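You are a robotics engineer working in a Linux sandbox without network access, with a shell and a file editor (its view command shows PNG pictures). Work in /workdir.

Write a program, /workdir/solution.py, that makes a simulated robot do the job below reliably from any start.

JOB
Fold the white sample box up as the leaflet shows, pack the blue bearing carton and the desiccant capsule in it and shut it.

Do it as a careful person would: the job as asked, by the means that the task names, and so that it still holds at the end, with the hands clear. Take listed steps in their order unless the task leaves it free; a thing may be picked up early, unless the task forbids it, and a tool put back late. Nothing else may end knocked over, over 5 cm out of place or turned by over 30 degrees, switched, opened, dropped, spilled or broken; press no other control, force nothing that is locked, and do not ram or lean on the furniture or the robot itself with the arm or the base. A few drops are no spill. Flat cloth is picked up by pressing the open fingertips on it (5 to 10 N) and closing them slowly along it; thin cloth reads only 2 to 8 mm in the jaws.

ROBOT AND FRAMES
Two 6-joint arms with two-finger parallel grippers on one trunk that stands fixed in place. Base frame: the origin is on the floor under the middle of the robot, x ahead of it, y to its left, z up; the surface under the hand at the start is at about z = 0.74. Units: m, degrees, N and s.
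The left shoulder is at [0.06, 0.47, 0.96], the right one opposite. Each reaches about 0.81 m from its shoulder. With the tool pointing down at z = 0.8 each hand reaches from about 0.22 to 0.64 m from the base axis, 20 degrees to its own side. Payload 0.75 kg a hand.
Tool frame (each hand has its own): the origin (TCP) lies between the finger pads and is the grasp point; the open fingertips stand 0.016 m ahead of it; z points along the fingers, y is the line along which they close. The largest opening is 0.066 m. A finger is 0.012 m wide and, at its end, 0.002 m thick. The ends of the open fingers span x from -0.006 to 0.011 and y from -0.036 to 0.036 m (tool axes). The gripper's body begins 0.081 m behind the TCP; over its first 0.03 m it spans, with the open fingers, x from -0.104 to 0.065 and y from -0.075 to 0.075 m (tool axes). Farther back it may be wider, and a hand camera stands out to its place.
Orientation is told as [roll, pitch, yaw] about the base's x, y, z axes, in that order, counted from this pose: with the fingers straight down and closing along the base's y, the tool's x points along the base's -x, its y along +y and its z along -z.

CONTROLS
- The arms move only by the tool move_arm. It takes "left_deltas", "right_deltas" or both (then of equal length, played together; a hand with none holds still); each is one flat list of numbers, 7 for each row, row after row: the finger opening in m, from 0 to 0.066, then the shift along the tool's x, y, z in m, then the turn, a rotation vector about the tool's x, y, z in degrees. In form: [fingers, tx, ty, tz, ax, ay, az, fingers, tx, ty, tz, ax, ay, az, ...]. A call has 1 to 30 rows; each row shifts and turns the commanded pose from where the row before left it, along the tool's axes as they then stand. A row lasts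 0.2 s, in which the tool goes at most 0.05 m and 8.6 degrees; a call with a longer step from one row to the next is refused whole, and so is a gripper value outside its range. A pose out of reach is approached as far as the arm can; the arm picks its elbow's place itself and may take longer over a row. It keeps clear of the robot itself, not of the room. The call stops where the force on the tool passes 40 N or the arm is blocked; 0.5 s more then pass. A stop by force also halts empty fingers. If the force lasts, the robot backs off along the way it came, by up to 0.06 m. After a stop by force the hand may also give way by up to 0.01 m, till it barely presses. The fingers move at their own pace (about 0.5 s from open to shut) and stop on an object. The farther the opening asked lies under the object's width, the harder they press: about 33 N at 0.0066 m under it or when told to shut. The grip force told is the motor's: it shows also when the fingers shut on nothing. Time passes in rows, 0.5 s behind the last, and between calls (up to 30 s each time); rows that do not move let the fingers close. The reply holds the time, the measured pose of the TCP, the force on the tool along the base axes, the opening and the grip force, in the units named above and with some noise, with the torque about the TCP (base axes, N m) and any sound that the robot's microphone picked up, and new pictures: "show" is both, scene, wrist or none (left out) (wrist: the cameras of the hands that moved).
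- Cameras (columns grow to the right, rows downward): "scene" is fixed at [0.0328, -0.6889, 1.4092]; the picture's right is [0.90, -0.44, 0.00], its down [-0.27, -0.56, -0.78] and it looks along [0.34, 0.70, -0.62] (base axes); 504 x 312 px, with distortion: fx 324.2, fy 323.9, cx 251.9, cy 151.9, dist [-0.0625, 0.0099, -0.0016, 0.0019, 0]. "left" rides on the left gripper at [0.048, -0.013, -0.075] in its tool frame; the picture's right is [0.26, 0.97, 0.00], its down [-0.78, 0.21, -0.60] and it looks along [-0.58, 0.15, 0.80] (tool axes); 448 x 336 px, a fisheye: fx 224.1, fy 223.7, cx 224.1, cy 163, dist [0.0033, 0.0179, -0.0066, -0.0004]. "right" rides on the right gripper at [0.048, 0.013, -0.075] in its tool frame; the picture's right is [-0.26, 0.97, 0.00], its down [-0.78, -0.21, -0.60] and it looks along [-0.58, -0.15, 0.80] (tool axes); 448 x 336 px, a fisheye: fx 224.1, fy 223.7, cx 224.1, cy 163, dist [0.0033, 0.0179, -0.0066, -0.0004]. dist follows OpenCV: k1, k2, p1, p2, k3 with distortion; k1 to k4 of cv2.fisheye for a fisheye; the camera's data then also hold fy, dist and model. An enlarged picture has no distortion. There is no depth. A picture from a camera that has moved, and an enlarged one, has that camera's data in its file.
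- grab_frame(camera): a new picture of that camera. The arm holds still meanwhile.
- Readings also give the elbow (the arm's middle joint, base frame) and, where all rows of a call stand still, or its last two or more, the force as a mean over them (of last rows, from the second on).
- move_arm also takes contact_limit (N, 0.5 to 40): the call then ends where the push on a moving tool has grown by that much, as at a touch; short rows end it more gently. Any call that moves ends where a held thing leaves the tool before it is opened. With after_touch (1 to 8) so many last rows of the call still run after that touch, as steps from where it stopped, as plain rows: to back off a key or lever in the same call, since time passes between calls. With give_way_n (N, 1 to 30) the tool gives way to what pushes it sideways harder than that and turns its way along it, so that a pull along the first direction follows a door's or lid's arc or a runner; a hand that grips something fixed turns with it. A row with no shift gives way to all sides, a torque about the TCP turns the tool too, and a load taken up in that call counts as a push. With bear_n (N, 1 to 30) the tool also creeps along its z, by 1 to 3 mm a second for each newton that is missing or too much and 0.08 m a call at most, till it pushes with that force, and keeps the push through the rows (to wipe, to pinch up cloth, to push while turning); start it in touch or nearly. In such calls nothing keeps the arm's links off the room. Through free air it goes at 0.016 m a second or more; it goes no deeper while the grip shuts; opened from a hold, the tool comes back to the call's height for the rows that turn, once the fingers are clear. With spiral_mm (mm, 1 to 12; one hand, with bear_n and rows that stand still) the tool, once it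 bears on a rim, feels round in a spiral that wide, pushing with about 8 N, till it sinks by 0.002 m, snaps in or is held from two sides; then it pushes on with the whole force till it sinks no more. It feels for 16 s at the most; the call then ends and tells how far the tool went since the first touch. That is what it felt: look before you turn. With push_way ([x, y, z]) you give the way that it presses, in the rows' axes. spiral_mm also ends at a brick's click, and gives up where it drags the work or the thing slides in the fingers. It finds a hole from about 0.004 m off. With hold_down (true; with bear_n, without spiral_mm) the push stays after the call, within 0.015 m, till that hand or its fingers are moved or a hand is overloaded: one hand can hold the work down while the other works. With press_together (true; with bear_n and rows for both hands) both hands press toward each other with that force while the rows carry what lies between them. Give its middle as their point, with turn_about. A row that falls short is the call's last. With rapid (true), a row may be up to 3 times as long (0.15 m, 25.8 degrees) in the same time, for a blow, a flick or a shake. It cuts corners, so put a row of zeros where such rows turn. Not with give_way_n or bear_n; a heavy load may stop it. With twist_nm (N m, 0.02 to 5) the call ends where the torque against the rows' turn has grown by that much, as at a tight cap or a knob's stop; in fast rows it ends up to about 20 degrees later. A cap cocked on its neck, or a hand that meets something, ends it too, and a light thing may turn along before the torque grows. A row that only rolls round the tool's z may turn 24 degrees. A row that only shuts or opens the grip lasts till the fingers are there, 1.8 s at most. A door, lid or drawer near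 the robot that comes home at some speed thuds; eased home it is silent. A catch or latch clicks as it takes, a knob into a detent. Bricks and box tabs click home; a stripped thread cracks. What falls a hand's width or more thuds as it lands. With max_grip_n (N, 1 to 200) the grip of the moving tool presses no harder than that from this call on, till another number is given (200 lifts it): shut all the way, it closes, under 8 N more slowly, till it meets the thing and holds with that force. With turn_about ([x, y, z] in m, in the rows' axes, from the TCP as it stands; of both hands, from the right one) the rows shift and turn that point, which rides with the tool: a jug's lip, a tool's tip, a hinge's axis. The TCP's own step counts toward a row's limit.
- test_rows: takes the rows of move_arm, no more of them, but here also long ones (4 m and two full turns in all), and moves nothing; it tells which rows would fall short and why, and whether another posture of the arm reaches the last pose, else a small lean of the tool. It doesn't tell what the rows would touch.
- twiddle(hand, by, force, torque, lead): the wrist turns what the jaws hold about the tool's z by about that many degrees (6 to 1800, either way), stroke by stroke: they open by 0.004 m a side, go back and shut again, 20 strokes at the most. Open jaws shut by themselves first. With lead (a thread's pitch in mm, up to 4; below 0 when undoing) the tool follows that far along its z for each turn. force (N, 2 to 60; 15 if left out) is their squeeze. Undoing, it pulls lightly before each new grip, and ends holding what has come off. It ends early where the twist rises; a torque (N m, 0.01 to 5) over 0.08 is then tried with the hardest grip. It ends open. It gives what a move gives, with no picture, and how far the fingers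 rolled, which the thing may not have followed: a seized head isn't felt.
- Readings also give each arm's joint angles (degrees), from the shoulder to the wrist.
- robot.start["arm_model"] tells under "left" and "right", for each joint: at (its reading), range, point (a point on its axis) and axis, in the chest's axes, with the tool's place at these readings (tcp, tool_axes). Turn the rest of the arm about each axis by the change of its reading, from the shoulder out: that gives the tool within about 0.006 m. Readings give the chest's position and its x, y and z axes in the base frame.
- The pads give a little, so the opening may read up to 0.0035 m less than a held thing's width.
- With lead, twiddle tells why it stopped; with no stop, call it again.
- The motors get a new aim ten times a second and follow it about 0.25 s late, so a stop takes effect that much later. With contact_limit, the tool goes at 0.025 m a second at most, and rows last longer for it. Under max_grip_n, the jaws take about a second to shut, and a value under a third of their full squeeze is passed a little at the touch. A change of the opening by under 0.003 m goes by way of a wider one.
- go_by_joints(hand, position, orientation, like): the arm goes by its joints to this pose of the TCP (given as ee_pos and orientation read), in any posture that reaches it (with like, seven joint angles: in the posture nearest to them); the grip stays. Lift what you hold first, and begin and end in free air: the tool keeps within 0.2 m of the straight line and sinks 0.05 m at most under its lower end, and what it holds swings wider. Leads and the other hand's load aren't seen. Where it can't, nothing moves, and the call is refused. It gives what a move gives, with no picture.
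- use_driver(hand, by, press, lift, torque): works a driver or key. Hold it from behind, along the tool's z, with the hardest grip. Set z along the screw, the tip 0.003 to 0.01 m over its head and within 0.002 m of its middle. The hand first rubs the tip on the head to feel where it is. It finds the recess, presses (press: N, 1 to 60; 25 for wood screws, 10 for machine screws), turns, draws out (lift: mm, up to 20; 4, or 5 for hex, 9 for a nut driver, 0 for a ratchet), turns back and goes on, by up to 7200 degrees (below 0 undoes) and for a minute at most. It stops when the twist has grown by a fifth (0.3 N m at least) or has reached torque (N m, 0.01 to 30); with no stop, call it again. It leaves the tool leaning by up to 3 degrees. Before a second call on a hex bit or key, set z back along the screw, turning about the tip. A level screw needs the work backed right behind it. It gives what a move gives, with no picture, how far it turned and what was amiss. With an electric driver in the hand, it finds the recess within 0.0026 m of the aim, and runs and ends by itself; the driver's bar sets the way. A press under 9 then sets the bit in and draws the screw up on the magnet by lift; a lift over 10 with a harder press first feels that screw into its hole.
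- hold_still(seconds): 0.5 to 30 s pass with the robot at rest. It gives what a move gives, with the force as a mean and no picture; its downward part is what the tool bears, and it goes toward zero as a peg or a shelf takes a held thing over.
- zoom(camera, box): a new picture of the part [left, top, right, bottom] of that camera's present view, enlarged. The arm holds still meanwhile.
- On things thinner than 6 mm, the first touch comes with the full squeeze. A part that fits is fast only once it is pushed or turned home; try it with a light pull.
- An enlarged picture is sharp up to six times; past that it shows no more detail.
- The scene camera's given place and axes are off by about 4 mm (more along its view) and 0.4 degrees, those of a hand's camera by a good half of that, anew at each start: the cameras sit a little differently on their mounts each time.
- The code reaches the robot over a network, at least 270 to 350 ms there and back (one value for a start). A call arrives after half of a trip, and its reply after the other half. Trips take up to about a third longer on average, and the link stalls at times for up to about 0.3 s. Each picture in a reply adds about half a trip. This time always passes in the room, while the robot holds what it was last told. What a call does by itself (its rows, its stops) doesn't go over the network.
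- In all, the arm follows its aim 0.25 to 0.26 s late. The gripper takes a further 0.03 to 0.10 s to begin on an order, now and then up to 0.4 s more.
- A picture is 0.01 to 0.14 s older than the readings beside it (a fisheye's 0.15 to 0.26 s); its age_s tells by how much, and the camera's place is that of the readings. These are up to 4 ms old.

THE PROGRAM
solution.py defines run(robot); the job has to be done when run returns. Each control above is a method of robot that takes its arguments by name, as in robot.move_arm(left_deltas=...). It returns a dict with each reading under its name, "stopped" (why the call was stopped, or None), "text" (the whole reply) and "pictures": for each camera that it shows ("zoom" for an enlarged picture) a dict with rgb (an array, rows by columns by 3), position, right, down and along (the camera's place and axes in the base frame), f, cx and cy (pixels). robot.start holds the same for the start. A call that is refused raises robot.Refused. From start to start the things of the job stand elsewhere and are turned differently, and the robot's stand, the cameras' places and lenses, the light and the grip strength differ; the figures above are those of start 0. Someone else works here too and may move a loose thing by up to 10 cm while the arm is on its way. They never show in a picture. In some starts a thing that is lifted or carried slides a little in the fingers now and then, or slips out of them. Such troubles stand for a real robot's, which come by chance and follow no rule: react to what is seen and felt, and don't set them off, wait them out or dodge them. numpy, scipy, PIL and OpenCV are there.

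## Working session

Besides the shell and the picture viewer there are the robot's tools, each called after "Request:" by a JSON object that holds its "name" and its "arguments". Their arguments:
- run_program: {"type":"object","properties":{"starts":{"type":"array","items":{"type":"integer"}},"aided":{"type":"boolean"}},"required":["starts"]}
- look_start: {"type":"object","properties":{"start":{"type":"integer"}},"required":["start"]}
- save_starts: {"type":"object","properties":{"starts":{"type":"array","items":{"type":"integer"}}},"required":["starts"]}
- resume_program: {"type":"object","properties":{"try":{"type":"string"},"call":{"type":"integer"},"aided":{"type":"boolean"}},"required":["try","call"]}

Start 0 reads:
clock: 0.0
left_ee_pos: [0.4016, 0.3035, 1.0351]
left_orientation: [0.4, 0.8, -0.1]
left_ft_force: [0.5, 0.0, -1.0]
left_torque: [0.01, -0.07, 0.01]
left_finger_gap: 0.066
left_gripper_force: 0.1
left_joint angles: [26.0, 4.7, 0.0, 89.0, 0.0, 87.2, 25.8]
left_elbow: [0.1375, 0.4317, 1.2541]
right_ee_pos: [0.2883, -0.0156, 1.0559]
right_orientation: [-0.9, 0.4, 0.2]
right_ft_force: [-0.4, -1.3, -0.9]
right_torque: [0.03, -0.01, -0.04]
right_finger_gap: 0.066
right_gripper_force: 0.0
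right_joint angles: [63.3, 36.3, 0.0, 36.5, 0.0, 108.3, 63.1]
right_elbow: [0.1585, -0.2666, 1.1639]
chest position: [-0.0, 0.0001, 0.96]
chest axes: [[1.0, -0.0002, 0.0], [0.0002, 1.0, 0.0], [0.0, 0.0, 1.0]]
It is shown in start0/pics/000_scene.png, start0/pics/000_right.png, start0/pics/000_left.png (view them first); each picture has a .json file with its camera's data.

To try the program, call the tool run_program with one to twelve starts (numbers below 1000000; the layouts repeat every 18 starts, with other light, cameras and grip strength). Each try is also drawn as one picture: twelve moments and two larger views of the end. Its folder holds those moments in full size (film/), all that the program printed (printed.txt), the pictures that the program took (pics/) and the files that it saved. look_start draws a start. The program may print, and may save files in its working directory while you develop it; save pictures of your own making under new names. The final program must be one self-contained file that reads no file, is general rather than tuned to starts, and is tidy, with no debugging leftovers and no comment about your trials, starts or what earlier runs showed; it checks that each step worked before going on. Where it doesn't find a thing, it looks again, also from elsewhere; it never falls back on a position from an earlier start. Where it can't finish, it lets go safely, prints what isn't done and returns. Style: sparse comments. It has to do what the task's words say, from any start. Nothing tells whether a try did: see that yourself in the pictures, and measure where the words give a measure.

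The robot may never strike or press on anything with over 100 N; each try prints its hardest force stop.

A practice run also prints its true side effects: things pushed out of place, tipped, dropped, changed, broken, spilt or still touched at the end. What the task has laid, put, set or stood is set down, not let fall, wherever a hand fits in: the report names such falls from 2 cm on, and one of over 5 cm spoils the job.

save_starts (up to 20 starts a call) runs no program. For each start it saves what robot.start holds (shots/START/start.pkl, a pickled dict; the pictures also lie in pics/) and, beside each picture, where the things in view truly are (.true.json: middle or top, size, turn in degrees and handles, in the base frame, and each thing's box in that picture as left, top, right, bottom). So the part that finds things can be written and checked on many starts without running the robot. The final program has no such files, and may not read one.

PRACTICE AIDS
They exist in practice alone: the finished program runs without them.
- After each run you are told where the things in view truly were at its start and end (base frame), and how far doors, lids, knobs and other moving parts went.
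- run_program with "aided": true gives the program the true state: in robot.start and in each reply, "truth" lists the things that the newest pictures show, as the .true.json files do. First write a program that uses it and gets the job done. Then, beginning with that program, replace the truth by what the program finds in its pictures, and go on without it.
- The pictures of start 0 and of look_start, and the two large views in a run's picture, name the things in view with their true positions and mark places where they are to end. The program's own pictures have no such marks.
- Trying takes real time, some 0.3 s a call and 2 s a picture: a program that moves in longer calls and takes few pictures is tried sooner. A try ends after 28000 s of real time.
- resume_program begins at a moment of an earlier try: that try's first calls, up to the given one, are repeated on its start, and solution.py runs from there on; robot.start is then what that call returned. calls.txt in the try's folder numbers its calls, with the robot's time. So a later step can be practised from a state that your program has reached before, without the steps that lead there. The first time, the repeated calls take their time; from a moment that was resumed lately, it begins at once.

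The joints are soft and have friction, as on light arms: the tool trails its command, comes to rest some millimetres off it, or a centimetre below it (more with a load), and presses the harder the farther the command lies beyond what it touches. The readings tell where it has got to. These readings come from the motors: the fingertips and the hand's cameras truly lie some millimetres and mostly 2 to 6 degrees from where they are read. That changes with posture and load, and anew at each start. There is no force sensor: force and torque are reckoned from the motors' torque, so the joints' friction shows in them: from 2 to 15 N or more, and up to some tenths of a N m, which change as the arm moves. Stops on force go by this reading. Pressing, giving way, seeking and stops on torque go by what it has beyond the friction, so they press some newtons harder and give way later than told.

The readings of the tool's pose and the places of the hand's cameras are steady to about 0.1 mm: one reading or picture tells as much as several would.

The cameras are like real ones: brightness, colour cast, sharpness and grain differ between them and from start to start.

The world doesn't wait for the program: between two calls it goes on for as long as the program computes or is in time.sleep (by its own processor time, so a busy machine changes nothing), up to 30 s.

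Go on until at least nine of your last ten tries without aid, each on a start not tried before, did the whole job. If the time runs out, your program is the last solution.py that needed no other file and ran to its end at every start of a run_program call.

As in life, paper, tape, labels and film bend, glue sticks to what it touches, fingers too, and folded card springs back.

```bash
cd /workdir; ls -laR . | head -50; cat start0/pics/*.json; nproc; free -g; python3 -V
```

```text
.:
total 16
drwxr-xr-x  4 agent agent 4096 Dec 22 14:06 .
drwxr-xr-x 22 root  root  4096 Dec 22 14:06 ..
drwxr-xr-x  2 agent agent 4096 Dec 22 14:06 pics
drwxr-xr-x  3 agent agent 4096 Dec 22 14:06 start0

./pics:
total 8
drwxr-xr-x 2 agent agent 4096 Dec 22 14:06 .
drwxr-xr-x 4 agent agent 4096 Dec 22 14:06 ..

./start0:
total 12
drwxr-xr-x 3 agent agent 4096 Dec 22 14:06 .
drwxr-xr-x 4 agent agent 4096 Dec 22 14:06 ..
drwxr-xr-x 2 agent agent 4096 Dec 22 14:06 pics

./start0/pics:
total 688
drwxr-xr-x 2 agent agent   4096 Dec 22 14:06 .
drwxr-xr-x 3 agent agent   4096 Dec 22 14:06 ..
-rw-r--r-- 1 agent agent    273 Jan  1  1970 000_left.json
-rw-r--r-- 1 agent agent 216499 Jan  1  1970 000_left.png
-rw-r--r-- 1 agent agent    278 Jan  1  1970 000_right.json
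-rw-r--r-- 1 agent agent 218302 Jan  1  1970 000_right.png
-rw-r--r-- 1 agent agent    278 Jan  1  1970 000_scene.json
-rw-r--r-- 1 agent agent 241675 Jan  1  1970 000_scene.png
{"position": [0.3551, 0.2908, 1.1113], "right": [-0.2549, 0.9669, 0.0099], "down": [0.784, 0.2007, 0.5874], "along": [0.566, 0.1575, -0.8093], "f": 224.1, "cx": 224.1, "cy": 163.0, "fy": 223.7, "dist": [0.0033, 0.0179, -0.0066, -0.0004], "model": "fisheye", "age_s": 0.188}{"position": [0.2422, -0.0019, 1.1316], "right": [0.2514, 0.9677, -0.0172], "down": [0.7814, -0.1924, 0.5936], "along": [0.5712, -0.1626, -0.8045], "f": 224.1, "cx": 224.1, "cy": 163.0, "fy": 223.7, "dist": [0.0033, 0.0179, -0.0066, -0.0004], "model": "fisheye", "age_s": 0.212}{"position": [0.0328, -0.6889, 1.4092], "right": [0.9003, -0.4354, 0.0], "down": [-0.2711, -0.5607, -0.7824], "along": [0.3406, 0.7043, -0.6228], "f": 324.2, "cx": 251.9, "cy": 151.9, "fy": 323.9, "dist": [-0.0625, 0.0099, -0.0016, 0.0019, 0], "model": "radial", "age_s": 0.066}2
               total        used        free      shared  buff/cache   available
Mem:               3           0           3           0           0           3
Swap:              0           0           0
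Python 3.13.15
```

View /workdir/start0/pics/000_scene.png

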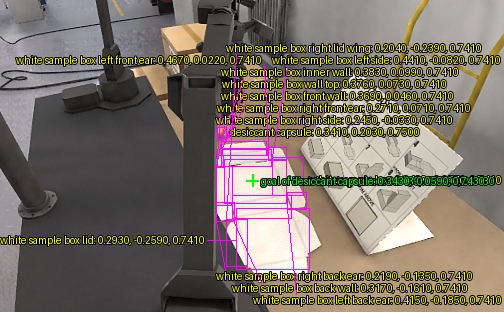

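View /workdir/start0/pics/000_right.png

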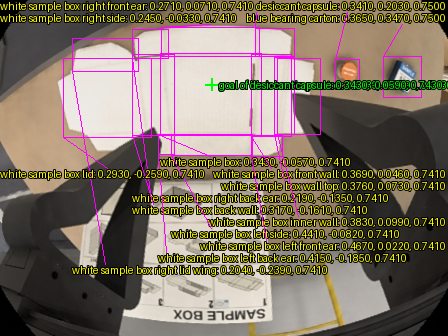

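View /workdir/start0/pics/000_left.png

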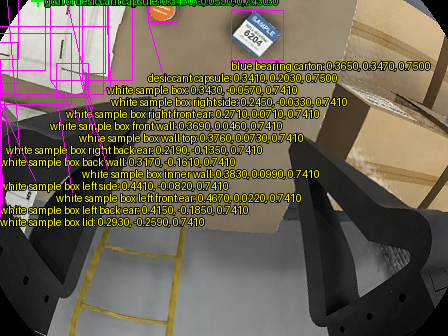

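Request:
{"name": "save_starts", "arguments": {"starts": [0,1,2,3,4,5,6,7,8,9,10,11,12,13,14,15,16,17]}}

```text
shots/0: start.pkl, pics/000_scene.true.json, pics/000_right.true.json, pics/000_left.true.json
shots/1: start.pkl, pics/000_scene.true.json, pics/000_right.true.json, pics/000_left.true.json
shots/2: start.pkl, pics/000_scene.true.json, pics/000_right.true.json, pics/000_left.true.json
shots/3: start.pkl, pics/000_scene.true.json, pics/000_right.true.json, pics/000_left.true.json
shots/4: start.pkl, pics/000_scene.true.json, pics/000_right.true.json, pics/000_left.true.json
shots/5: start.pkl, pics/000_scene.true.json, pics/000_right.true.json, pics/000_left.true.json
shots/6: start.pkl, pics/000_scene.true.json, pics/000_right.true.json, pics/000_left.true.json
shots/7: start.pkl, pics/000_scene.true.json, pics/000_right.true.json, pics/000_left.true.json
shots/8: start.pkl, pics/000_scene.true.json, pics/000_right.true.json, pics/000_left.true.json
shots/9: start.pkl, pics/000_scene.true.json, pics/000_right.true.json, pics/000_left.true.json
shots/10: start.pkl, pics/000_scene.true.json, pics/000_right.true.json, pics/000_left.true.json
shots/11: start.pkl, pics/000_scene.true.json, pics/000_right.true.json, pics/000_left.true.json
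shots/12: start.pkl, pics/000_scene.true.json, pics/000_right.true.json, pics/000_left.true.json
shots/13: start.pkl, pics/000_scene.true.json, pics/000_right.true.json, pics/000_left.true.json
shots/14: start.pkl, pics/000_scene.true.json, pics/000_right.true.json, pics/000_left.true.json
shots/15: start.pkl, pics/000_scene.true.json, pics/000_right.true.json, pics/000_left.true.json
shots/16: start.pkl, pics/000_scene.true.json, pics/000_right.true.json, pics/000_left.true.json
shots/17: start.pkl, pics/000_scene.true.json, pics/000_right.true.json, pics/000_left.true.json
```

```bash
cd /workdir; ls shots/0/pics; cat shots/0/pics/000_right.true.json; echo; python3 -c "
import pickle
s=pickle.load(open('shots/0/start.pkl','rb'))
for k,v in s.items():
    if k=='pictures':
        for c,p in v.items(): print(c,{a:(b if a!='rgb' else b.shape) for a,b in p.items()})
    else: print(k,':',v)
"; pip list 2>/dev/null
```

```text
000_left.json
000_left.png
000_left.true.json
000_right.json
000_right.png
000_right.true.json
000_scene.json
000_scene.png
000_scene.true.json
{"time_s": 0.0, "things": [{"name": "white sample box", "centre": [0.343, -0.057, 0.741], "size": [0.153, 0.163, 0.003], "yaw": 166.0, "tilt": 0, "foot_top_z": [0.74, 0.743], "box": [160, 53, 261, 135]}, {"name": "blue bearing carton", "centre": [0.365, 0.347, 0.75], "size": [0.053, 0.053, 0.02], "yaw": 60.0, "tilt": 0, "foot_top_z": [0.74, 0.76], "box": [383, 56, 421, 97]}, {"name": "white sample box inside", "top": [0.343, -0.059, 0.743], "size": [0.126, 0.126], "yaw": 166.0}, {"name": "desiccant capsule", "centre": [0.341, 0.203, 0.75], "size": [0.037, 0.037, 0.02], "yaw": 69.0, "tilt": 0, "foot_top_z": [0.74, 0.76], "box": [335, 59, 359, 83]}, {"name": "white sample box right side", "centre": [0.245, -0.033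, 0.741], "moves": "turns", "axis": [0.24, 0.97, 0.0], "pivot": [0.269, -0.039, 0.741], "now": -0.0, "shut_open": [90.0, 0.0], "box": [161, 27, 259, 56]}, {"name": "white sample box right front ear", "centre": [0.271, 0.071, 0.741], "handles": [[0.281, 0.092, 0.741]], "moves": "turns", "axis": [0.97, -0.24, 0.0], "pivot": [0.264, 0.043, 0.741], "now": -0.0, "shut_open": [90.0, 0.0], "box": [255, 28, 294, 56]}, {"name": "white sample box front wall", "centre": [0.369, 0.046, 0.741], "moves": "turns", "axis": [0.97, -0.24, 0.0], "pivot": [0.363, 0.022, 0.741], "now": -0.0, "shut_open": [90.0, 0.0], "box": [251, 54, 291, 136]}, {"name": "white sample box wall top", "centre": [0.376, 0.073, 0.741], "moves": "turns", "axis": [0.97, -0.24, 0.0], "pivot": [0.375, 0.069, 0.741], "now": -0.0, "shut_open": [90.0, 0.0], "box": [274, 57, 294, 134]}, {"name": "white sample box right back ear", "centre": [0.219, -0.135, 0.741], "handles": [[0.218, -0.157, 0.741]], "moves": "turns", "axis": [-0.97, 0.24, 0.0], "pivot": [0.225, -0.109, 0.741], "now": 0.0, "shut_open": [90.0, 0.0], "box": [132, 29, 168, 58]}, {"name": "white sample box back wall", "centre": [0.317, -0.161, 0.741], "moves": "turns", "axis": [-0.97, 0.24, 0.0], "pivot": [0.323, -0.137, 0.741], "now": -0.0, "shut_open": [90.0, 0.0], "box": [132, 54, 174, 135]}, {"name": "white sample box inner wall", "centre": [0.383, 0.099, 0.741], "handles": [[0.387, 0.115, 0.741]], "moves": "turns", "axis": [0.97, -0.24, 0.0], "pivot": [0.377, 0.076, 0.741], "now": 0.0, "shut_open": [90.0, 0.0], "box": [277, 58, 320, 134]}, {"name": "white sample box left side", "centre": [0.441, -0.082, 0.741], "moves": "turns", "axis": [-0.24, -0.97, 0.0], "pivot": [0.417, -0.076, 0.741], "now": -0.0, "shut_open": [90.0, 0.0], "box": [171, 134, 252, 155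]}, {"name": "white sample box left front ear", "centre": [0.467, 0.022, 0.741], "handles": [[0.463, 0.047, 0.741]], "moves": "turns", "axis": [0.97, -0.24, 0.0], "pivot": [0.461, -0.006, 0.741], "now": -0.0, "shut_open": [90.0, 0.0], "box": [251, 135, 282, 156]}, {"name": "white sample box left back ear", "centre": [0.415, -0.185, 0.741], "handles": [[0.401, -0.203, 0.741]], "moves": "turns", "axis": [-0.97, 0.24, 0.0], "pivot": [0.423, -0.158, 0.741], "now": 0.0, "shut_open": [90.0, 0.0], "box": [158, 134, 174, 154]}, {"name": "white sample box right lid wing", "centre": [0.204, -0.239, 0.741], "handles": [[0.187, -0.247, 0.741]], "moves": "turns", "axis": [0.24, 0.97, 0.0], "pivot": [0.223, -0.241, 0.741], "now": 0.0, "shut_open": [90.0, 0.0], "box": [72, 38, 138, 71]}, {"name": "white sample box lid", "centre": [0.293, -0.259, 0.741], "moves": "turns", "axis": [-0.97, 0.24, 0.0], "pivot": [0.311, -0.184, 0.741], "now": 0.0, "shut_open": [90.0, 0.0], "box": [63, 58, 151, 137]}]}
stopped : None
text : clock: 0.0
left_ee_pos: [0.4016, 0.3035, 1.0351]
left_orientation: [0.4, 0.8, -0.1]
left_ft_force: [0.5, 0.0, -1.0]
left_torque: [0.01, -0.07, 0.01]
left_finger_gap: 0.066
left_gripper_force: 0.1
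left_joint angles: [26.0, 4.7, 0.0, 89.0, 0.0, 87.2, 25.8]
left_elbow: [0.1375, 0.4317, 1.2541]
right_ee_pos: [0.2883, -0.0156, 1.0559]
right_orientation: [-0.9, 0.4, 0.2]
right_ft_force: [-0.4, -1.3, -0.9]
right_torque: [0.03, -0.01, -0.04]
right_finger_gap: 0.066
right_gripper_force: 0.0
right_joint angles: [63.3, 36.3, 0.0, 36.5, 0.0, 108.3, 63.1]
right_elbow: [0.1585, -0.2666, 1.1639]
chest position: [-0.0, 0.0001, 0.96]
chest axes: [[1.0, -0.0002, 0.0], [0.0002, 1.0, 0.0], [0.0, 0.0, 1.0]]
clock : 0.0
left_ee_pos : [0.4016, 0.3035, 1.0351]
left_orientation : [0.4, 0.8, -0.1]
left_ft_force : [0.5, 0.0, -1.0]
left_torque : [0.01, -0.07, 0.01]
left_finger_gap : 0.066
left_gripper_force : 0.1
left_joint angles : [26.0, 4.7, 0.0, 89.0, 0.0, 87.2, 25.8]
left_elbow : [0.1375, 0.4317, 1.2541]
right_ee_pos : [0.2883, -0.0156, 1.0559]
right_orientation : [-0.9, 0.4, 0.2]
right_ft_force : [-0.4, -1.3, -0.9]
right_torque : [0.03, -0.01, -0.04]
right_finger_gap : 0.066
right_gripper_force : 0.0
right_joint angles : [63.3, 36.3, 0.0, 36.5, 0.0, 108.3, 63.1]
right_elbow : [0.1585, -0.2666, 1.1639]
chest position : [-0.0, 0.0001, 0.96]
chest axes : [[1.0, -0.0002, 0.0], [0.0002, 1.0, 0.0], [0.0, 0.0, 1.0]]
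scene {'position': array([ 0.0328, -0.6889,  1.4092]), 'right': array([ 0.9003, -0.4354,  0.    ]), 'down': array([-0.2711, -0.5607, -0.7824]), 'along': array([ 0.3406,  0.7043, -0.6228]), 'f': 324.2, 'cx': 251.9, 'cy': 151.9, 'fy': 323.9, 'dist': array([-0.0625,  0.0099, -0.0016,  0.0019,  0.    ]), 'model': 'radial', 'age_s': 0.066, 'rgb': (312, 504, 3)}
right {'position': array([ 0.2422, -0.0019,  1.1316]), 'right': array([ 0.2514,  0.9677, -0.0172]), 'down': array([ 0.7814, -0.1924,  0.5936]), 'along': array([ 0.5712, -0.1626, -0.8045]), 'f': 224.1, 'cx': 224.1, 'cy': 163.0, 'fy': 223.7, 'dist': array([ 0.0033,  0.0179, -0.0066, -0.0004]), 'model': 'fisheye', 'age_s': 0.212, 'rgb': (336, 448, 3)}
left {'position': array([0.3551, 0.2908, 1.1113]), 'right': array([-0.2549,  0.9669,  0.0099]), 'down': array([0.784 , 0.2007, 0.5874]), 'along': array([ 0.566 ,  0.1575, -0.8093]), 'f': 224.1, 'cx': 224.1, 'cy': 163.0, 'fy': 223.7, 'dist': array([ 0.0033,  0.0179, -0.0066, -0.0004]), 'model': 'fisheye', 'age_s': 0.188, 'rgb': (336, 448, 3)}
arm_model : {'left': {'at': [25.98, 4.68, 0.0, 88.99, 0.03, 87.23, 25.8], 'range': [[-175.0, 175.0], [-104.0, 70.0], [0.0, 0.0], [2.0, 178.0], [-175.0, 175.0], [-105.0, 126.0], [-175.0, 175.0]], 'point': [[0.06, 0.47, -0.0481], [0.06, 0.47, 0.0], [0.06, 0.47, 0.0], [0.1353, 0.4333, 0.2941], [0.3148, 0.3459, 0.2813], [0.4045, 0.3022, 0.275], [0.403, 0.3028, 0.1702]], 'axis': [[0.0, 0.0, -1.0], [0.438, 0.899, 0.0], [0.0, 0.0, 0.0], [0.438, 0.899, 0.0], [-0.8971, 0.4371, 0.064], [0.438, 0.899, -0.0005], [0.0143, -0.0064, 0.9999]], 'slides': [False, False, False, False, False, False, False], 'tcp': [0.4017, 0.3034, 0.0752], 'tool_axes': [[-0.9999, 0.0023, 0.0135], [0.0023, 1.0, 0.0064], [-0.0135, 0.0064, -0.9999]]}, 'right': {'at': [63.31, 36.26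, 0.0, 36.51, 0.03, 108.25, 63.07], 'range': [[-175.0, 175.0], [-104.0, 70.0], [0.0, 0.0], [2.0, 178.0], [-175.0, 175.0], [-105.0, 126.0], [-175.0, 175.0]], 'point': [[0.06, -0.47, -0.048], [0.06, -0.47, 0.0], [0.06, -0.47, 0.0], [0.1613, -0.2686, 0.2067], [0.2471, -0.0979, 0.2659], [0.29, -0.0125, 0.2955], [0.2891, -0.0142, 0.1908]], 'axis': [[0.0, 0.0, 1.0], [-0.8935, 0.4491, 0.0], [0.0, 0.0, 0.0], [-0.8935, 0.4491, 0.0], [0.429, 0.8534, 0.2961], [-0.8935, 0.449, 0.0005], [-0.0085, -0.0158, -0.9998]], 'slides': [False, False, False, False, False, False, False], 'tcp': [0.2883, -0.0157, 0.0958], 'tool_axes': [[-1.0, -0.0035, 0.0078], [-0.0036, 0.9999, -0.0158], [-0.0077, -0.0158, -0.9998]]}}
```

```bash
cd /workdir; mkdir -p my; cat > my/mont.py <<'E'
import sys,cv2,numpy as np
def mont(files,out,cols=3,scale=1.0,labels=None):
    ims=[cv2.imread(f) if isinstance(f,str) else f for f in files]
    h=max(i.shape[0] for i in ims); w=max(i.shape[1] for i in ims)
    rows=(len(ims)+cols-1)//cols
    M=np.zeros((rows*h,cols*w,3),np.uint8)
    for k,i in enumerate(ims):
        r,c=divmod(k,cols); M[r*h:r*h+i.shape[0],c*w:c*w+i.shape[1]]=i
        if labels: cv2.putText(M,str(labels[k]),(c*w+3,r*h+15),0,0.5,(0,255,255),1)
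    if scale!=1: M=cv2.resize(M,None,fx=scale,fy=scale,interpolation=cv2.INTER_CUBIC if scale>1 else cv2.INTER_AREA)
    cv2.imwrite(out,M)
if __name__=='__main__':
    import os
    mont(sys.argv[4:],sys.argv[1],int(sys.argv[2]),float(sys.argv[3]),[os.path.basename(f)[:-4] for f in sys.argv[4:]])
E
python3 my/mont.py my/a.png 2 1.7 shots/0/pics/000_scene.png shots/0/pics/000_right.png shots/0/pics/000_left.png
python3 my/mont.py my/b.png 4 0.9 shots/{1..12}/pics/000_scene.png
```

```text
(no output)
```

View /workdir/my/a.png

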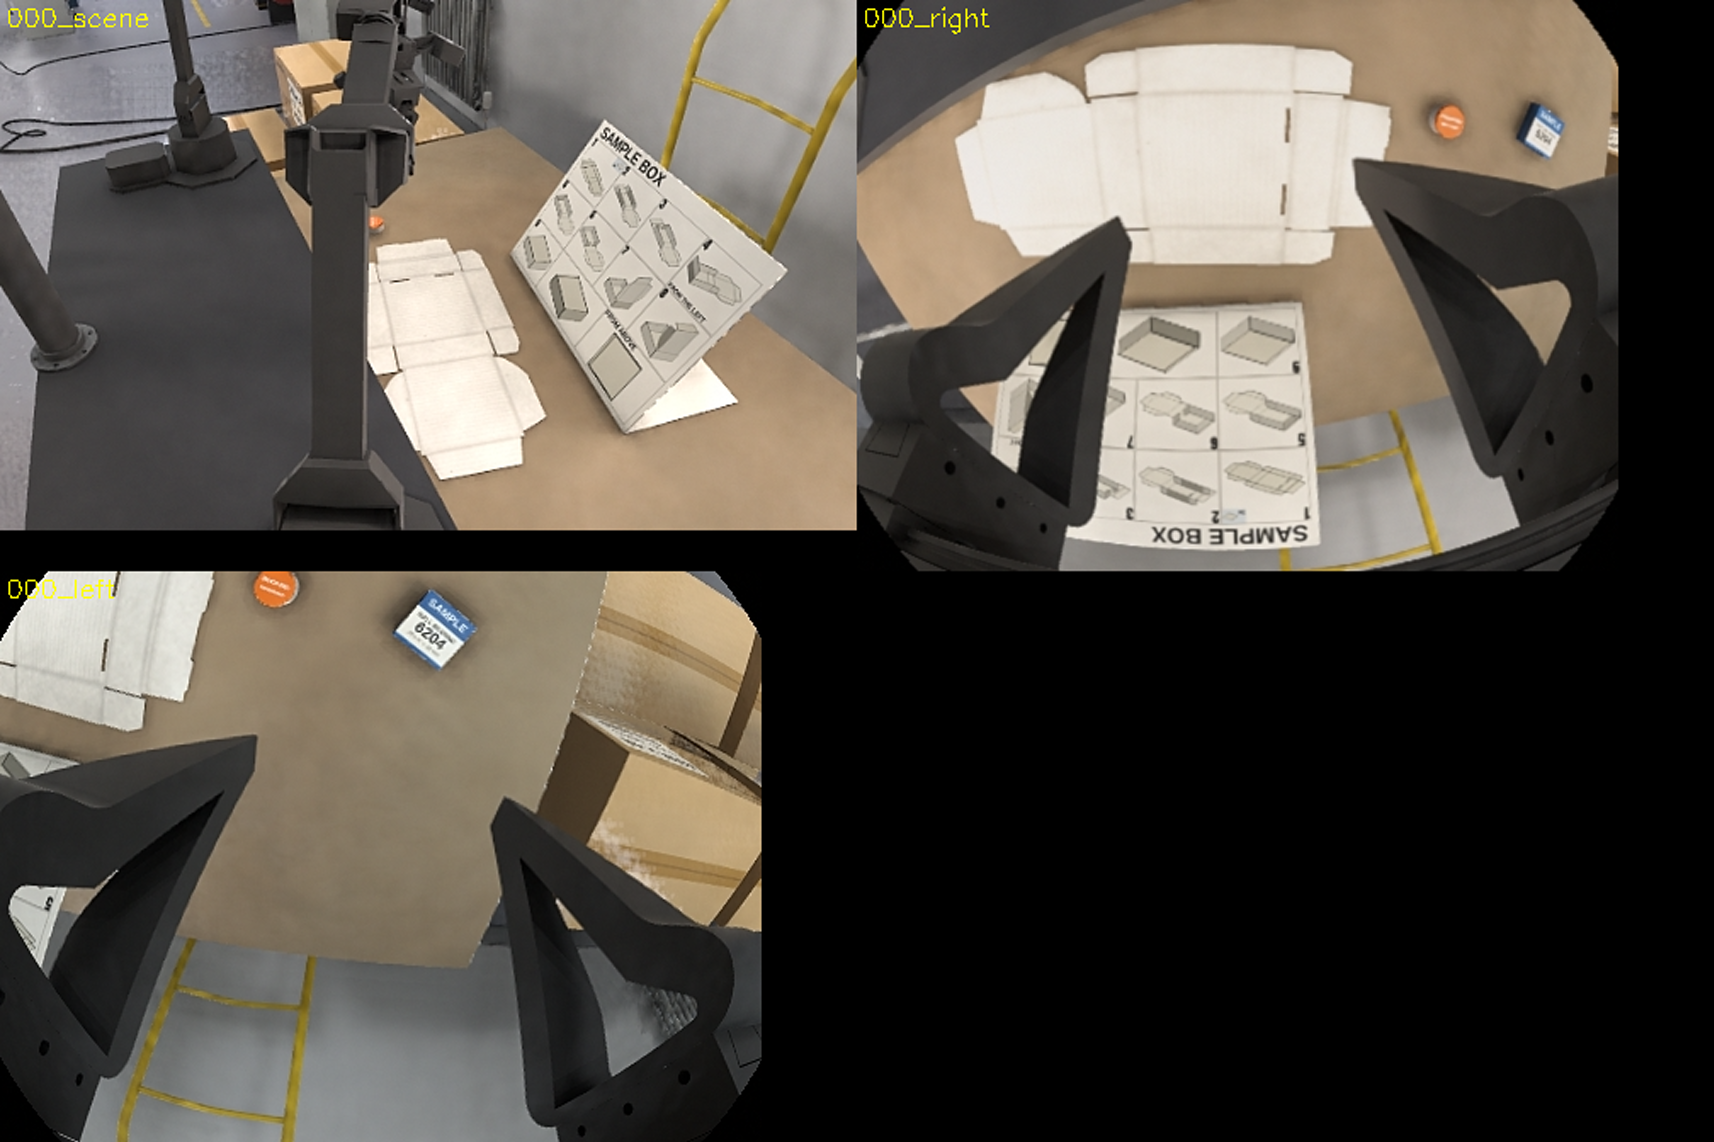

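View /workdir/my/b.png

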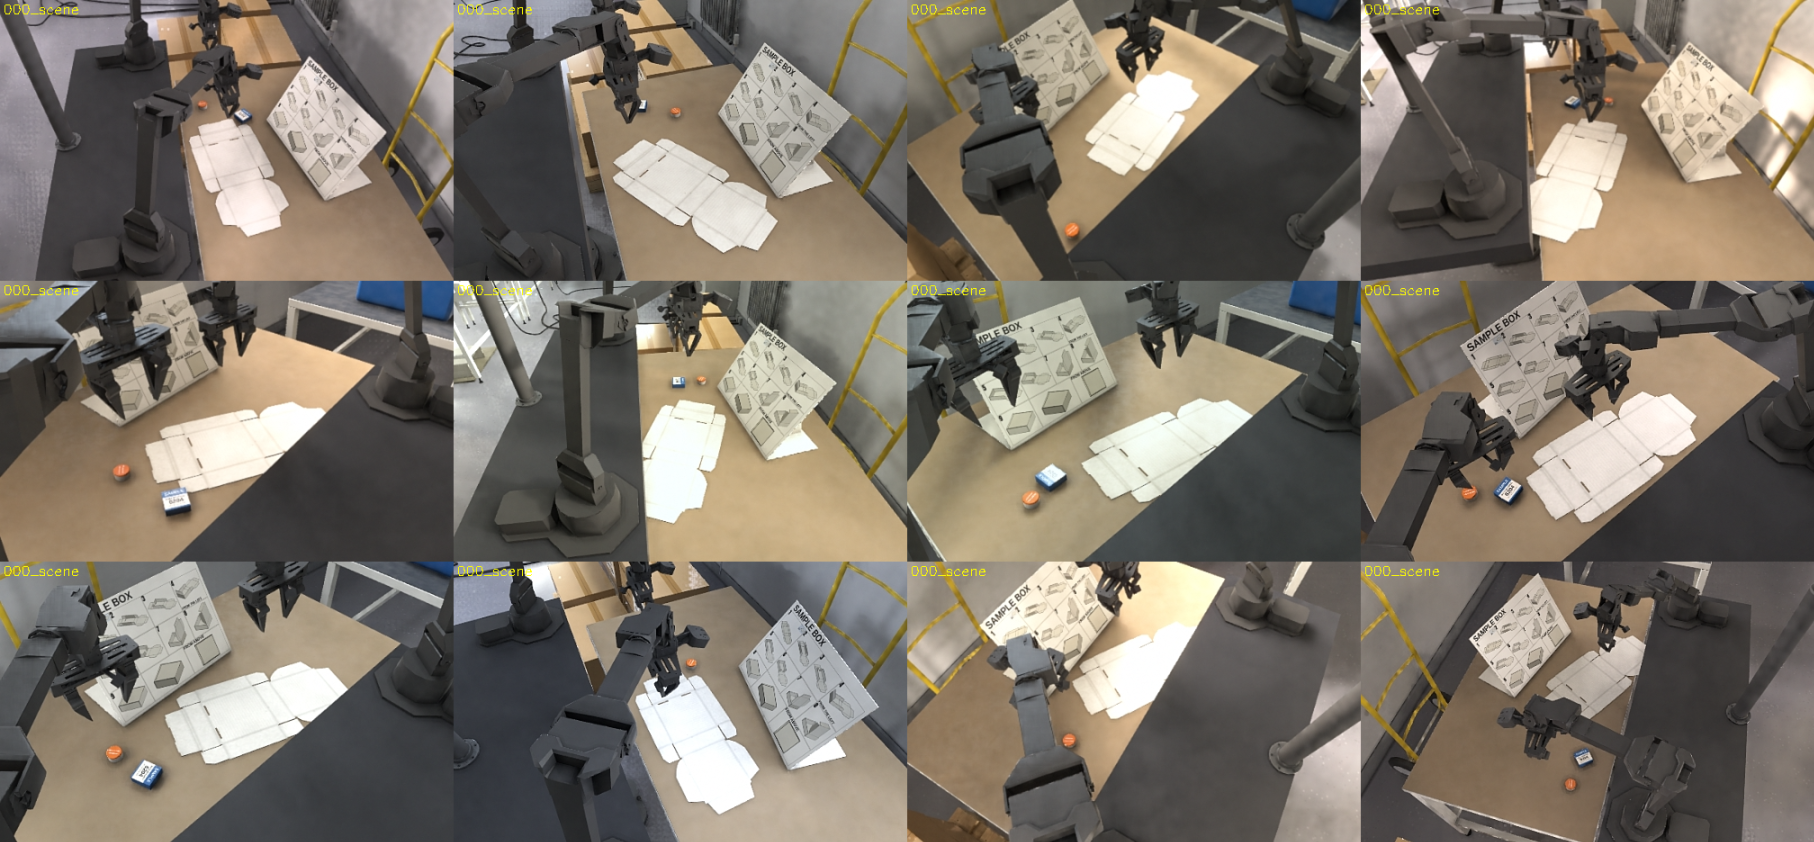

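```bash
cd /workdir; cat > my/tab.py <<'E'
import json,pickle,numpy as np
names=set()
for s in range(18):
    th={}
    for c in ['scene','left','right']:
        for t in json.load(open(f'shots/{s}/pics/000_{c}.true.json'))['things']: th[t['name']]=t
    names|=set(th)
    st=pickle.load(open(f'shots/{s}/start.pkl','rb'))
    f=lambda n:(th[n]['centre'],th[n].get('yaw')) if n in th else None
    print(s,'box',f('white sample box'),th['white sample box']['size'],'cart',f('blue bearing carton'),'caps',f('desiccant capsule'),'cam',st['pictures']['scene']['position'].round(2),st['pictures']['scene']['f'],st['pictures']['scene']['rgb'].shape)
    print('     L',st['left_ee_pos'],'R',st['right_ee_pos'],st['chest position'],[n for n in th if not n.startswith('white') and n not in('blue bearing carton','desiccant capsule')])
print(names)
E
python3 my/tab.py; python3 -c "
import json
th={}
for c in ['scene','left','right']:
    for t in json.load(open(f'/workdir/shots/2/pics/000_{c}.true.json'))['things']: th[t['name']]=t
import numpy as np
b=th['white sample box']; c=np.array(b['centre']); a=np.radians(b['yaw']); R=np.array([[np.cos(a),-np.sin(a),0],[np.sin(a),np.cos(a),0],[0,0,1]])
for n,t in th.items():
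    if 'pivot' in t:
        print(n,'c',(R.T@(t['centre']-c)*1000).round(),'piv',(R.T@(t['pivot']-c)*1000).round(),'ax',(R.T@t['axis']).round(2),[ (R.T@(h-c)*1000).round() for h in t.get('handles',[])],t['shut_open'])
    else: print(t)
"
```

```text
0 box ([0.343, -0.057, 0.741], 166.0) [0.153, 0.163, 0.003] cart ([0.365, 0.347, 0.75], 60.0) caps ([0.341, 0.203, 0.75], 69.0) cam [ 0.03 -0.69  1.41] 324.2 (312, 504, 3)
     L [0.4016, 0.3035, 1.0351] R [0.2883, -0.0156, 1.0559] [-0.0, 0.0001, 0.96] []
1 box ([0.351, -0.089, 0.741], -172.0) [0.153, 0.163, 0.003] cart ([0.442, 0.104, 0.75], -62.0) caps ([0.291, 0.199, 0.75], -21.0) cam [ 0.17 -0.94  1.74] 404.5 (312, 504, 3)
     L [0.3185, 0.1538, 1.0682] R [0.3368, -0.1018, 0.9877] [0.0002, -0.0001, 0.96] []
2 box ([0.443, -0.219, 0.741], -149.0) [0.153, 0.163, 0.003] cart ([0.44, 0.159, 0.75], 68.0) caps ([0.557, 0.073, 0.75], -76.0) cam [ 0.24 -0.85  1.48] 362.9 (312, 504, 3)
     L [0.3413, 0.0892, 1.0424] R [0.3299, -0.2563, 1.0484] [-0.0001, -0.0, 0.96] []
3 box ([0.365, -0.04, 0.741], -171.0) [0.153, 0.163, 0.003] cart ([0.42, 0.308, 0.75], -102.0) caps ([0.245, 0.352, 0.75], 86.0) cam [-0.09  0.5   1.55] 348.2 (312, 504, 3)
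     L [0.424, 0.3152, 0.9965] R [0.3499, -0.0365, 1.0006] [0.0001, -0.0, 0.9599] []
4 box ([0.359, -0.254, 0.741], 152.0) [0.153, 0.163, 0.003] cart ([0.365, 0.045, 0.75], -134.0) caps ([0.511, 0.024, 0.75], -44.0) cam [ 0.25 -0.93  1.4 ] 315.4 (312, 504, 3)
     L [0.2879, 0.0005, 1.0077] R [0.3489, -0.3663, 1.0016] [0.0, 0.0001, 0.9602] []
5 box ([0.361, -0.112, 0.741], 150.0) [0.153, 0.163, 0.003] cart ([0.315, 0.097, 0.75], -123.0) caps ([0.471, 0.118, 0.75], 140.0) cam [-0.08  0.42  1.35] 404.0 (312, 504, 3)
     L [0.3233, 0.1412, 1.03] R [0.3833, -0.1619, 0.9724] [0.0001, -0.0001, 0.9599] []
6 box ([0.322, -0.153, 0.741], 156.0) [0.153, 0.163, 0.003] cart ([0.342, 0.157, 0.75], -97.0) caps ([0.44, 0.158, 0.75], -120.0) cam [ 0.21 -0.82  1.4 ] 309.1 (312, 504, 3)
     L [0.3265, 0.1338, 0.9909] R [0.3279, -0.1296, 1.0569] [0.0001, -0.0, 0.96] ['leaflet']
7 box ([0.332, -0.121, 0.741], 169.0) [0.153, 0.163, 0.003] cart ([0.445, 0.132, 0.75], 4.0) caps ([0.42, 0.204, 0.75], 108.0) cam [-0.11  0.42  1.38] 404.5 (312, 504, 3)
     L [0.4101, 0.2374, 1.0223] R [0.3242, -0.1385, 1.0141] [0.0001, 0.0, 0.9599] []
8 box ([0.344, -0.081, 0.741], 176.0) [0.153, 0.163, 0.003] cart ([0.422, 0.155, 0.75], -72.0) caps ([0.478, 0.235, 0.75], 71.0) cam [-0.01  0.26  1.59] 399.0 (312, 504, 3)
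     L [0.3682, 0.1953, 0.973] R [0.3447, -0.0733, 0.978] [0.0001, -0.0, 0.9601] []
9 box ([0.366, -0.135, 0.741], 160.0) [0.153, 0.163, 0.003] cart ([0.373, 0.156, 0.75], 111.0) caps ([0.474, 0.181, 0.75], -137.0) cam [-0.08  0.32  1.48] 404.5 (312, 504, 3)
     L [0.3729, 0.1866, 1.0232] R [0.3105, -0.1681, 1.0587] [-0.0, -0.0001, 0.9598] []
10 box ([0.42, -0.074, 0.741], -180.0) [0.153, 0.163, 0.003] cart ([0.415, 0.257, 0.75], 99.0) caps ([0.535, 0.115, 0.75], -140.0) cam [ 0.17 -0.59  1.57] 347.7 (312, 504, 3)
     L [0.4066, 0.2352, 0.9669] R [0.3291, -0.1264, 0.9996] [0.0, -0.0001, 0.9601] []
11 box ([0.308, -0.089, 0.741], 149.0) [0.153, 0.163, 0.003] cart ([0.284, 0.296, 0.75], -74.0) caps ([0.35, 0.212, 0.75], 27.0) cam [0.03 0.41 1.62] 347.7 (312, 504, 3)
     L [0.3634, 0.2051, 0.9817] R [0.3382, -0.1001, 1.0292] [0.0001, 0.0, 0.96] ['leaflet']
12 box ([0.367, -0.054, 0.741], 149.0) [0.153, 0.163, 0.003] cart ([0.301, 0.276, 0.75], -140.0) caps ([0.316, 0.385, 0.75], 101.0) cam [0.15 0.78 1.96] 404.5 (312, 504, 3)
     L [0.3656, 0.3948, 1.0571] R [0.2882, -0.0071, 1.0717] [0.0001, 0.0, 0.9599] []
13 box ([0.436, -0.171, 0.741], 146.0) [0.153, 0.163, 0.003] cart ([0.316, 0.087, 0.75], -97.0) caps ([0.398, 0.146, 0.75], -26.0) cam [0.36 0.61 1.34] 378.5 (312, 504, 3)
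     L [0.2729, 0.0933, 1.0605] R [0.4035, -0.2168, 0.9666] [-0.0, 0.0001, 0.9602] []
14 box ([0.38, -0.131, 0.741], 150.0) [0.153, 0.163, 0.003] cart ([0.344, 0.221, 0.75], -110.0) caps ([0.368, 0.104, 0.75], -147.0) cam [ 0.21 -0.79  1.42] 326.7 (312, 504, 3)
     L [0.3176, 0.1554, 1.0688] R [0.2744, -0.0881, 1.0607] [-0.0001, 0.0, 0.96] []
15 box ([0.328, -0.04, 0.741], 143.0) [0.153, 0.163, 0.003] cart ([0.45, 0.221, 0.75], 174.0) caps ([0.543, 0.084, 0.75], -35.0) cam [0.13 0.86 1.66] 404.5 (312, 504, 3)
     L [0.3184, 0.153, 1.0456] R [0.3326, -0.1181, 1.0415] [0.0001, -0.0001, 0.9599] []
16 box ([0.397, -0.188, 0.741], 164.0) [0.153, 0.163, 0.003] cart ([0.284, 0.148, 0.75], 122.0) caps ([0.231, 0.255, 0.75], -20.0) cam [0.01 0.38 1.69] 309.0 (312, 504, 3)
     L [0.3131, 0.1649, 1.0465] R [0.3216, -0.1454, 1.0559] [0.0001, -0.0001, 0.9601] []
17 box ([0.396, 0.01, 0.741], -165.0) [0.153, 0.163, 0.003] cart ([0.44, 0.274, 0.75], 77.0) caps ([0.388, 0.353, 0.75], 138.0) cam [0.31 0.77 1.43] 369.0 (312, 504, 3)
     L [0.3181, 0.2711, 1.0704] R [0.2857, -0.04, 1.0567] [0.0001, -0.0, 0.96] []
{'blue bearing carton', 'white sample box left front ear', 'white sample box right lid wing', 'white sample box', 'white sample box wall top', 'white sample box right back ear', 'white sample box inner wall', 'white sample box left back ear', 'white sample box left lid wing', 'white sample box back wall', 'leaflet', 'white sample box right front ear', 'white sample box inside', 'desiccant capsule', 'white sample box lid flap', 'white sample box right side', 'white sample box left side', 'white sample box lid', 'white sample box front wall'}
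{'name': 'white sample box', 'centre': [0.443, -0.219, 0.741], 'size': [0.153, 0.163, 0.003], 'yaw': -149.0, 'tilt': 0, 'foot_top_z': [0.74, 0.743], 'box': [194, 38, 316, 150]}
{'name': 'blue bearing carton', 'centre': [0.44, 0.159, 0.75], 'size': [0.053, 0.053, 0.02], 'yaw': 68.0, 'tilt': 0, 'foot_top_z': [0.74, 0.76], 'box': [403, 58, 440, 97]}
{'name': 'white sample box inside', 'top': [0.443, -0.221, 0.743], 'size': [0.126, 0.126], 'yaw': -149.0}
{'name': 'desiccant capsule', 'centre': [0.557, 0.073, 0.75], 'size': [0.037, 0.037, 0.02], 'yaw': -76.0, 'tilt': 0, 'foot_top_z': [0.74, 0.76]}
white sample box right side c [102.   1.   0.] piv [77.  0.  0.] ax [ 0.01 -1.    0.  ] [] [90.0, 0.0]
white sample box right front ear c [ 102. -107.    0.] piv [103. -77.   0.] ax [-1.   -0.01  0.  ] [array([  99., -129.,    0.])] [90.0, 0.0]
white sample box front wall c [   2. -106.    0.] piv [  1. -81.   0.] ax [-1.   -0.01  0.  ] [] [90.0, 0.0]
white sample box right back ear c [100. 107.   0.] piv [101.  79.   0.] ax [1.   0.01 0.  ] [array([ 96., 128.,   0.])] [90.0, 0.0]
white sample box wall top c [   2. -134.    0.] piv [   2. -131.    0.] ax [-1.   -0.01  0.  ] [] [90.0, 0.0]
white sample box inner wall c [   2. -162.    0.] piv [   1. -137.    0.] ax [-1.   -0.01  0.  ] [array([   2., -177.,    0.])] [90.0, 0.0]
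white sample box back wall c [ -0. 106.   0.] piv [ 0. 82.  0.] ax [1.   0.01 0.  ] [] [90.0, 0.0]
white sample box left front ear c [-100. -108.    0.] piv [-100.  -80.    0.] ax [-1.   -0.01  0.  ] [array([ -89., -131.,    0.])] [90.0, 0.0]
white sample box left side c [-101.   -1.    0.] piv [-76.  -1.   0.] ax [-0.01  1.    0.  ] [] [90.0, 0.0]
white sample box right lid wing c [ 89. 211.   0.] piv [ 71. 208.   0.] ax [ 0.01 -1.    0.  ] [array([103., 223.,   0.])] [90.0, 0.0]
white sample box left back ear c [-101.  105.    0.] piv [-102.   77.    0.] ax [1.   0.01 0.  ] [array([-91., 126.,   0.])] [90.0, 0.0]
white sample box lid c [ -1. 207.   0.] piv [ -1. 131.   0.] ax [1.   0.01 0.  ] [] [90.0, 0.0]
```

```bash
cd /workdir; cat > solution.py <<'E'
import numpy as np, cv2
def run(robot):
    print([a for a in dir(robot)])
    for i,b in enumerate([[300,60,470,260],[300,60,400,160],[370,100,470,200],[300,130,400,230],[340,160,440,260],[200,130,330,290]]):
        r=robot.zoom(camera='scene',box=b)
        p=r['pictures']['zoom']
        print({k:(v if k!='rgb' else v.shape) for k,v in p.items()})
        print(r['text'])
    for b in [[70,170,290,330],[150,20,330,170],[40,10,220,170]]:
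        r=robot.zoom(camera='right',box=b)
        p=r['pictures']['zoom']
        print({k:(v if k!='rgb' else v.shape) for k,v in p.items()})
    print(r.keys())
    print(r.get('truth'))
E
```

```text
(no output)
```

Request:
{"name": "run_program", "arguments": {"starts": [0], "aided": true}}

```text
start 0: the program ran to its end; ended at 4 s after 9 calls; force stops 0; side effects: none; picture: runs/002_start0/film.png
truly, at the start (base frame, m): white sample box middle [0.343, -0.057, 0.741], turned 166.0 degrees; blue bearing carton middle [0.365, 0.347, 0.75], turned 60.0 degrees; white sample box inside top [0.343, -0.059, 0.743], turned 166.0 degrees; desiccant capsule middle [0.341, 0.203, 0.75], turned 69.0 degrees; white sample box right side middle [0.245, -0.033, 0.741], turned to -0.0 degrees (shut 90.0, open 0.0); white sample box right front ear middle [0.271, 0.071, 0.741], turned to -0.0 degrees (shut 90.0, open 0.0); white sample box front wall middle [0.369, 0.046, 0.741], turned to -0.0 degrees (shut 90.0, open 0.0); white sample box wall top middle [0.376, 0.073, 0.741], turned to -0.0 degrees (shut 90.0, open 0.0); white sample box right back ear middle [0.219, -0.135, 0.741], turned to 0.0 degrees (shut 90.0, open 0.0); white sample box back wall middle [0.317, -0.161, 0.741], turned to -0.0 degrees (shut 90.0, open 0.0); white sample box inner wall middle [0.383, 0.099, 0.741], turned to 0.0 degrees (shut 90.0, open 0.0); white sample box left side middle [0.441, -0.082, 0.741], turned to -0.0 degrees (shut 90.0, open 0.0); white sample box left front ear middle [0.467, 0.022, 0.741], turned to -0.0 degrees (shut 90.0, open 0.0); white sample box left back ear middle [0.415, -0.185, 0.741], turned to 0.0 degrees (shut 90.0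, open 0.0); white sample box right lid wing middle [0.204, -0.239, 0.741], turned to 0.0 degrees (shut 90.0, open 0.0); white sample box lid middle [0.293, -0.259, 0.741], turned to 0.0 degrees (shut 90.0, open 0.0)
truly, at the end (base frame, m): white sample box middle [0.343, -0.057, 0.741], turned 166.0 degrees; blue bearing carton middle [0.365, 0.347, 0.75], turned 60.0 degrees; white sample box inside top [0.343, -0.059, 0.743], turned 166.0 degrees; desiccant capsule middle [0.341, 0.203, 0.75], turned 69.0 degrees; white sample box right side middle [0.245, -0.033, 0.741], turned to -0.0 degrees (shut 90.0, open 0.0); white sample box right front ear middle [0.271, 0.071, 0.741], turned to -0.0 degrees (shut 90.0, open 0.0); white sample box front wall middle [0.369, 0.046, 0.741], turned to -0.0 degrees (shut 90.0, open 0.0); white sample box wall top middle [0.376, 0.073, 0.741], turned to -0.0 degrees (shut 90.0, open 0.0); white sample box right back ear middle [0.219, -0.135, 0.741], turned to 0.0 degrees (shut 90.0, open 0.0); white sample box back wall middle [0.317, -0.161, 0.741], turned to -0.0 degrees (shut 90.0, open 0.0); white sample box inner wall middle [0.383, 0.099, 0.741], turned to 0.0 degrees (shut 90.0, open 0.0); white sample box left side middle [0.441, -0.082, 0.741], turned to -0.0 degrees (shut 90.0, open 0.0); white sample box left front ear middle [0.467, 0.022, 0.741], turned to -0.0 degrees (shut 90.0, open 0.0); white sample box left back ear middle [0.415, -0.185, 0.741], turned to 0.0 degrees (shut 90.0, open 0.0); white sample box right lid wing middle [0.204, -0.239, 0.741], turned to 0.0 degrees (shut 90.0, open 0.0); white sample box lid middle [0.293, -0.259, 0.741], turned to 0.0 degrees (shut 90.0, open 0.0)
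truly, parts that move: white sample box right side turns from 90 (shut) to 0 (open) degrees: -0 at the start, -0 to -0 on the way, -0 at the end; white sample box right front ear turns from 90 (shut) to 0 (open) degrees: -0 at the start, -0 to -0 on the way, -0 at the end; white sample box front wall turns from 90 (shut) to 0 (open) degrees: -0 at the start, -0 to -0 on the way, -0 at the end; white sample box wall top turns from 90 (shut) to 0 (open) degrees: -0 at the start, -0 to -0 on the way, -0 at the end; white sample box right back ear turns from 90 (shut) to 0 (open) degrees: 0 at the start, 0 to 0 on the way, 0 at the end; white sample box back wall turns from 90 (shut) to 0 (open) degrees: -0 at the start, -0 to -0 on the way, -0 at the end; white sample box inner wall turns from 90 (shut) to 0 (open) degrees: 0 at the start, 0 to 0 on the way, 0 at the end; white sample box left side turns from 90 (shut) to 0 (open) degrees: -0 at the start, -0 to -0 on the way, -0 at the end
ght side', 'centre': [0.245, -0.033, 0.741], 'moves': 'turns', 'axis': [0.24, 0.97, 0.0], 'pivot': [0.269, -0.039, 0.741], 'now': -0.0, 'shut_open': [90.0, 0.0]}, {'name': 'white sample box right front ear', 'centre': [0.271, 0.071, 0.741], 'handles': [[0.281, 0.092, 0.741]], 'moves': 'turns', 'axis': [0.97, -0.24, 0.0], 'pivot': [0.264, 0.043, 0.741], 'now': -0.0, 'shut_open': [90.0, 0.0]}, {'name': 'white sample box front wall', 'centre': [0.369, 0.046, 0.741], 'moves': 'turns', 'axis': [0.97, -0.24, 0.0], 'pivot': [0.363, 0.022, 0.741], 'now': -0.0, 'shut_open': [90.0, 0.0]}, {'name': 'white sample box wall top', 'centre': [0.376, 0.073, 0.741], 'moves': 'turns', 'axis': [0.97, -0.24, 0.0], 'pivot': [0.375, 0.069, 0.741], 'now': -0.0, 'shut_open': [90.0, 0.0]}, {'name': 'white sample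 box right back ear', 'centre': [0.219, -0.135, 0.741], 'handles': [[0.218, -0.157, 0.741]], 'moves': 'turns', 'axis': [-0.97, 0.24, 0.0], 'pivot': [0.225, -0.109, 0.741], 'now': 0.0, 'shut_open': [90.0, 0.0]}, {'name': 'white sample box back wall', 'centre': [0.317, -0.161, 0.741], 'moves': 'turns', 'axis': [-0.97, 0.24, 0.0], 'pivot': [0.323, -0.137, 0.741], 'now': -0.0, 'shut_open': [90.0, 0.0]}, {'name': 'white sample box inner wall', 'centre': [0.383, 0.099, 0.741], 'handles': [[0.387, 0.115, 0.741]], 'moves': 'turns', 'axis': [0.97, -0.24, 0.0], 'pivot': [0.377, 0.076, 0.741], 'now': 0.0, 'shut_open': [90.0, 0.0]}, {'name': 'white sample box left side', 'centre': [0.441, -0.082, 0.741], 'moves': 'turns', 'axis': [-0.24, -0.97, 0.0], 'pivot': [0.417, -0.076, 0.741], 'now': -0.0, 'shut_open': [90.0, 0.0]}, {'name': 'white sample box left front ear', 'centre': [0.467, 0.022, 0.741], 'handles': [[0.463, 0.047, 0.741]], 'moves': 'turns', 'axis': [0.97, -0.24, 0.0], 'pivot': [0.461, -0.006, 0.741], 'now': -0.0, 'shut_open': [90.0, 0.0]}, {'name': 'white sample box left back ear', 'centre': [0.415, -0.185, 0.741], 'handles': [[0.401, -0.203, 0.741]], 'moves': 'turns', 'axis': [-0.97, 0.24, 0.0], 'pivot': [0.423, -0.158, 0.741], 'now': 0.0, 'shut_open': [90.0, 0.0]}, {'name': 'white sample box right lid wing', 'centre': [0.204, -0.239, 0.741], 'handles': [[0.187, -0.247, 0.741]], 'moves': 'turns', 'axis': [0.24, 0.97, 0.0], 'pivot': [0.223, -0.241, 0.741], 'now': 0.0, 'shut_open': [90.0, 0.0]}, {'name': 'white sample box lid', 'centre': [0.293, -0.259, 0.741], 'moves': 'turns', 'axis': [-0.97, 0.24, 0.0], 'pivot': [0.311, -0.184, 0.741], 'now': 0.0, 'shut_open': [90.0, 0.0]}]
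```

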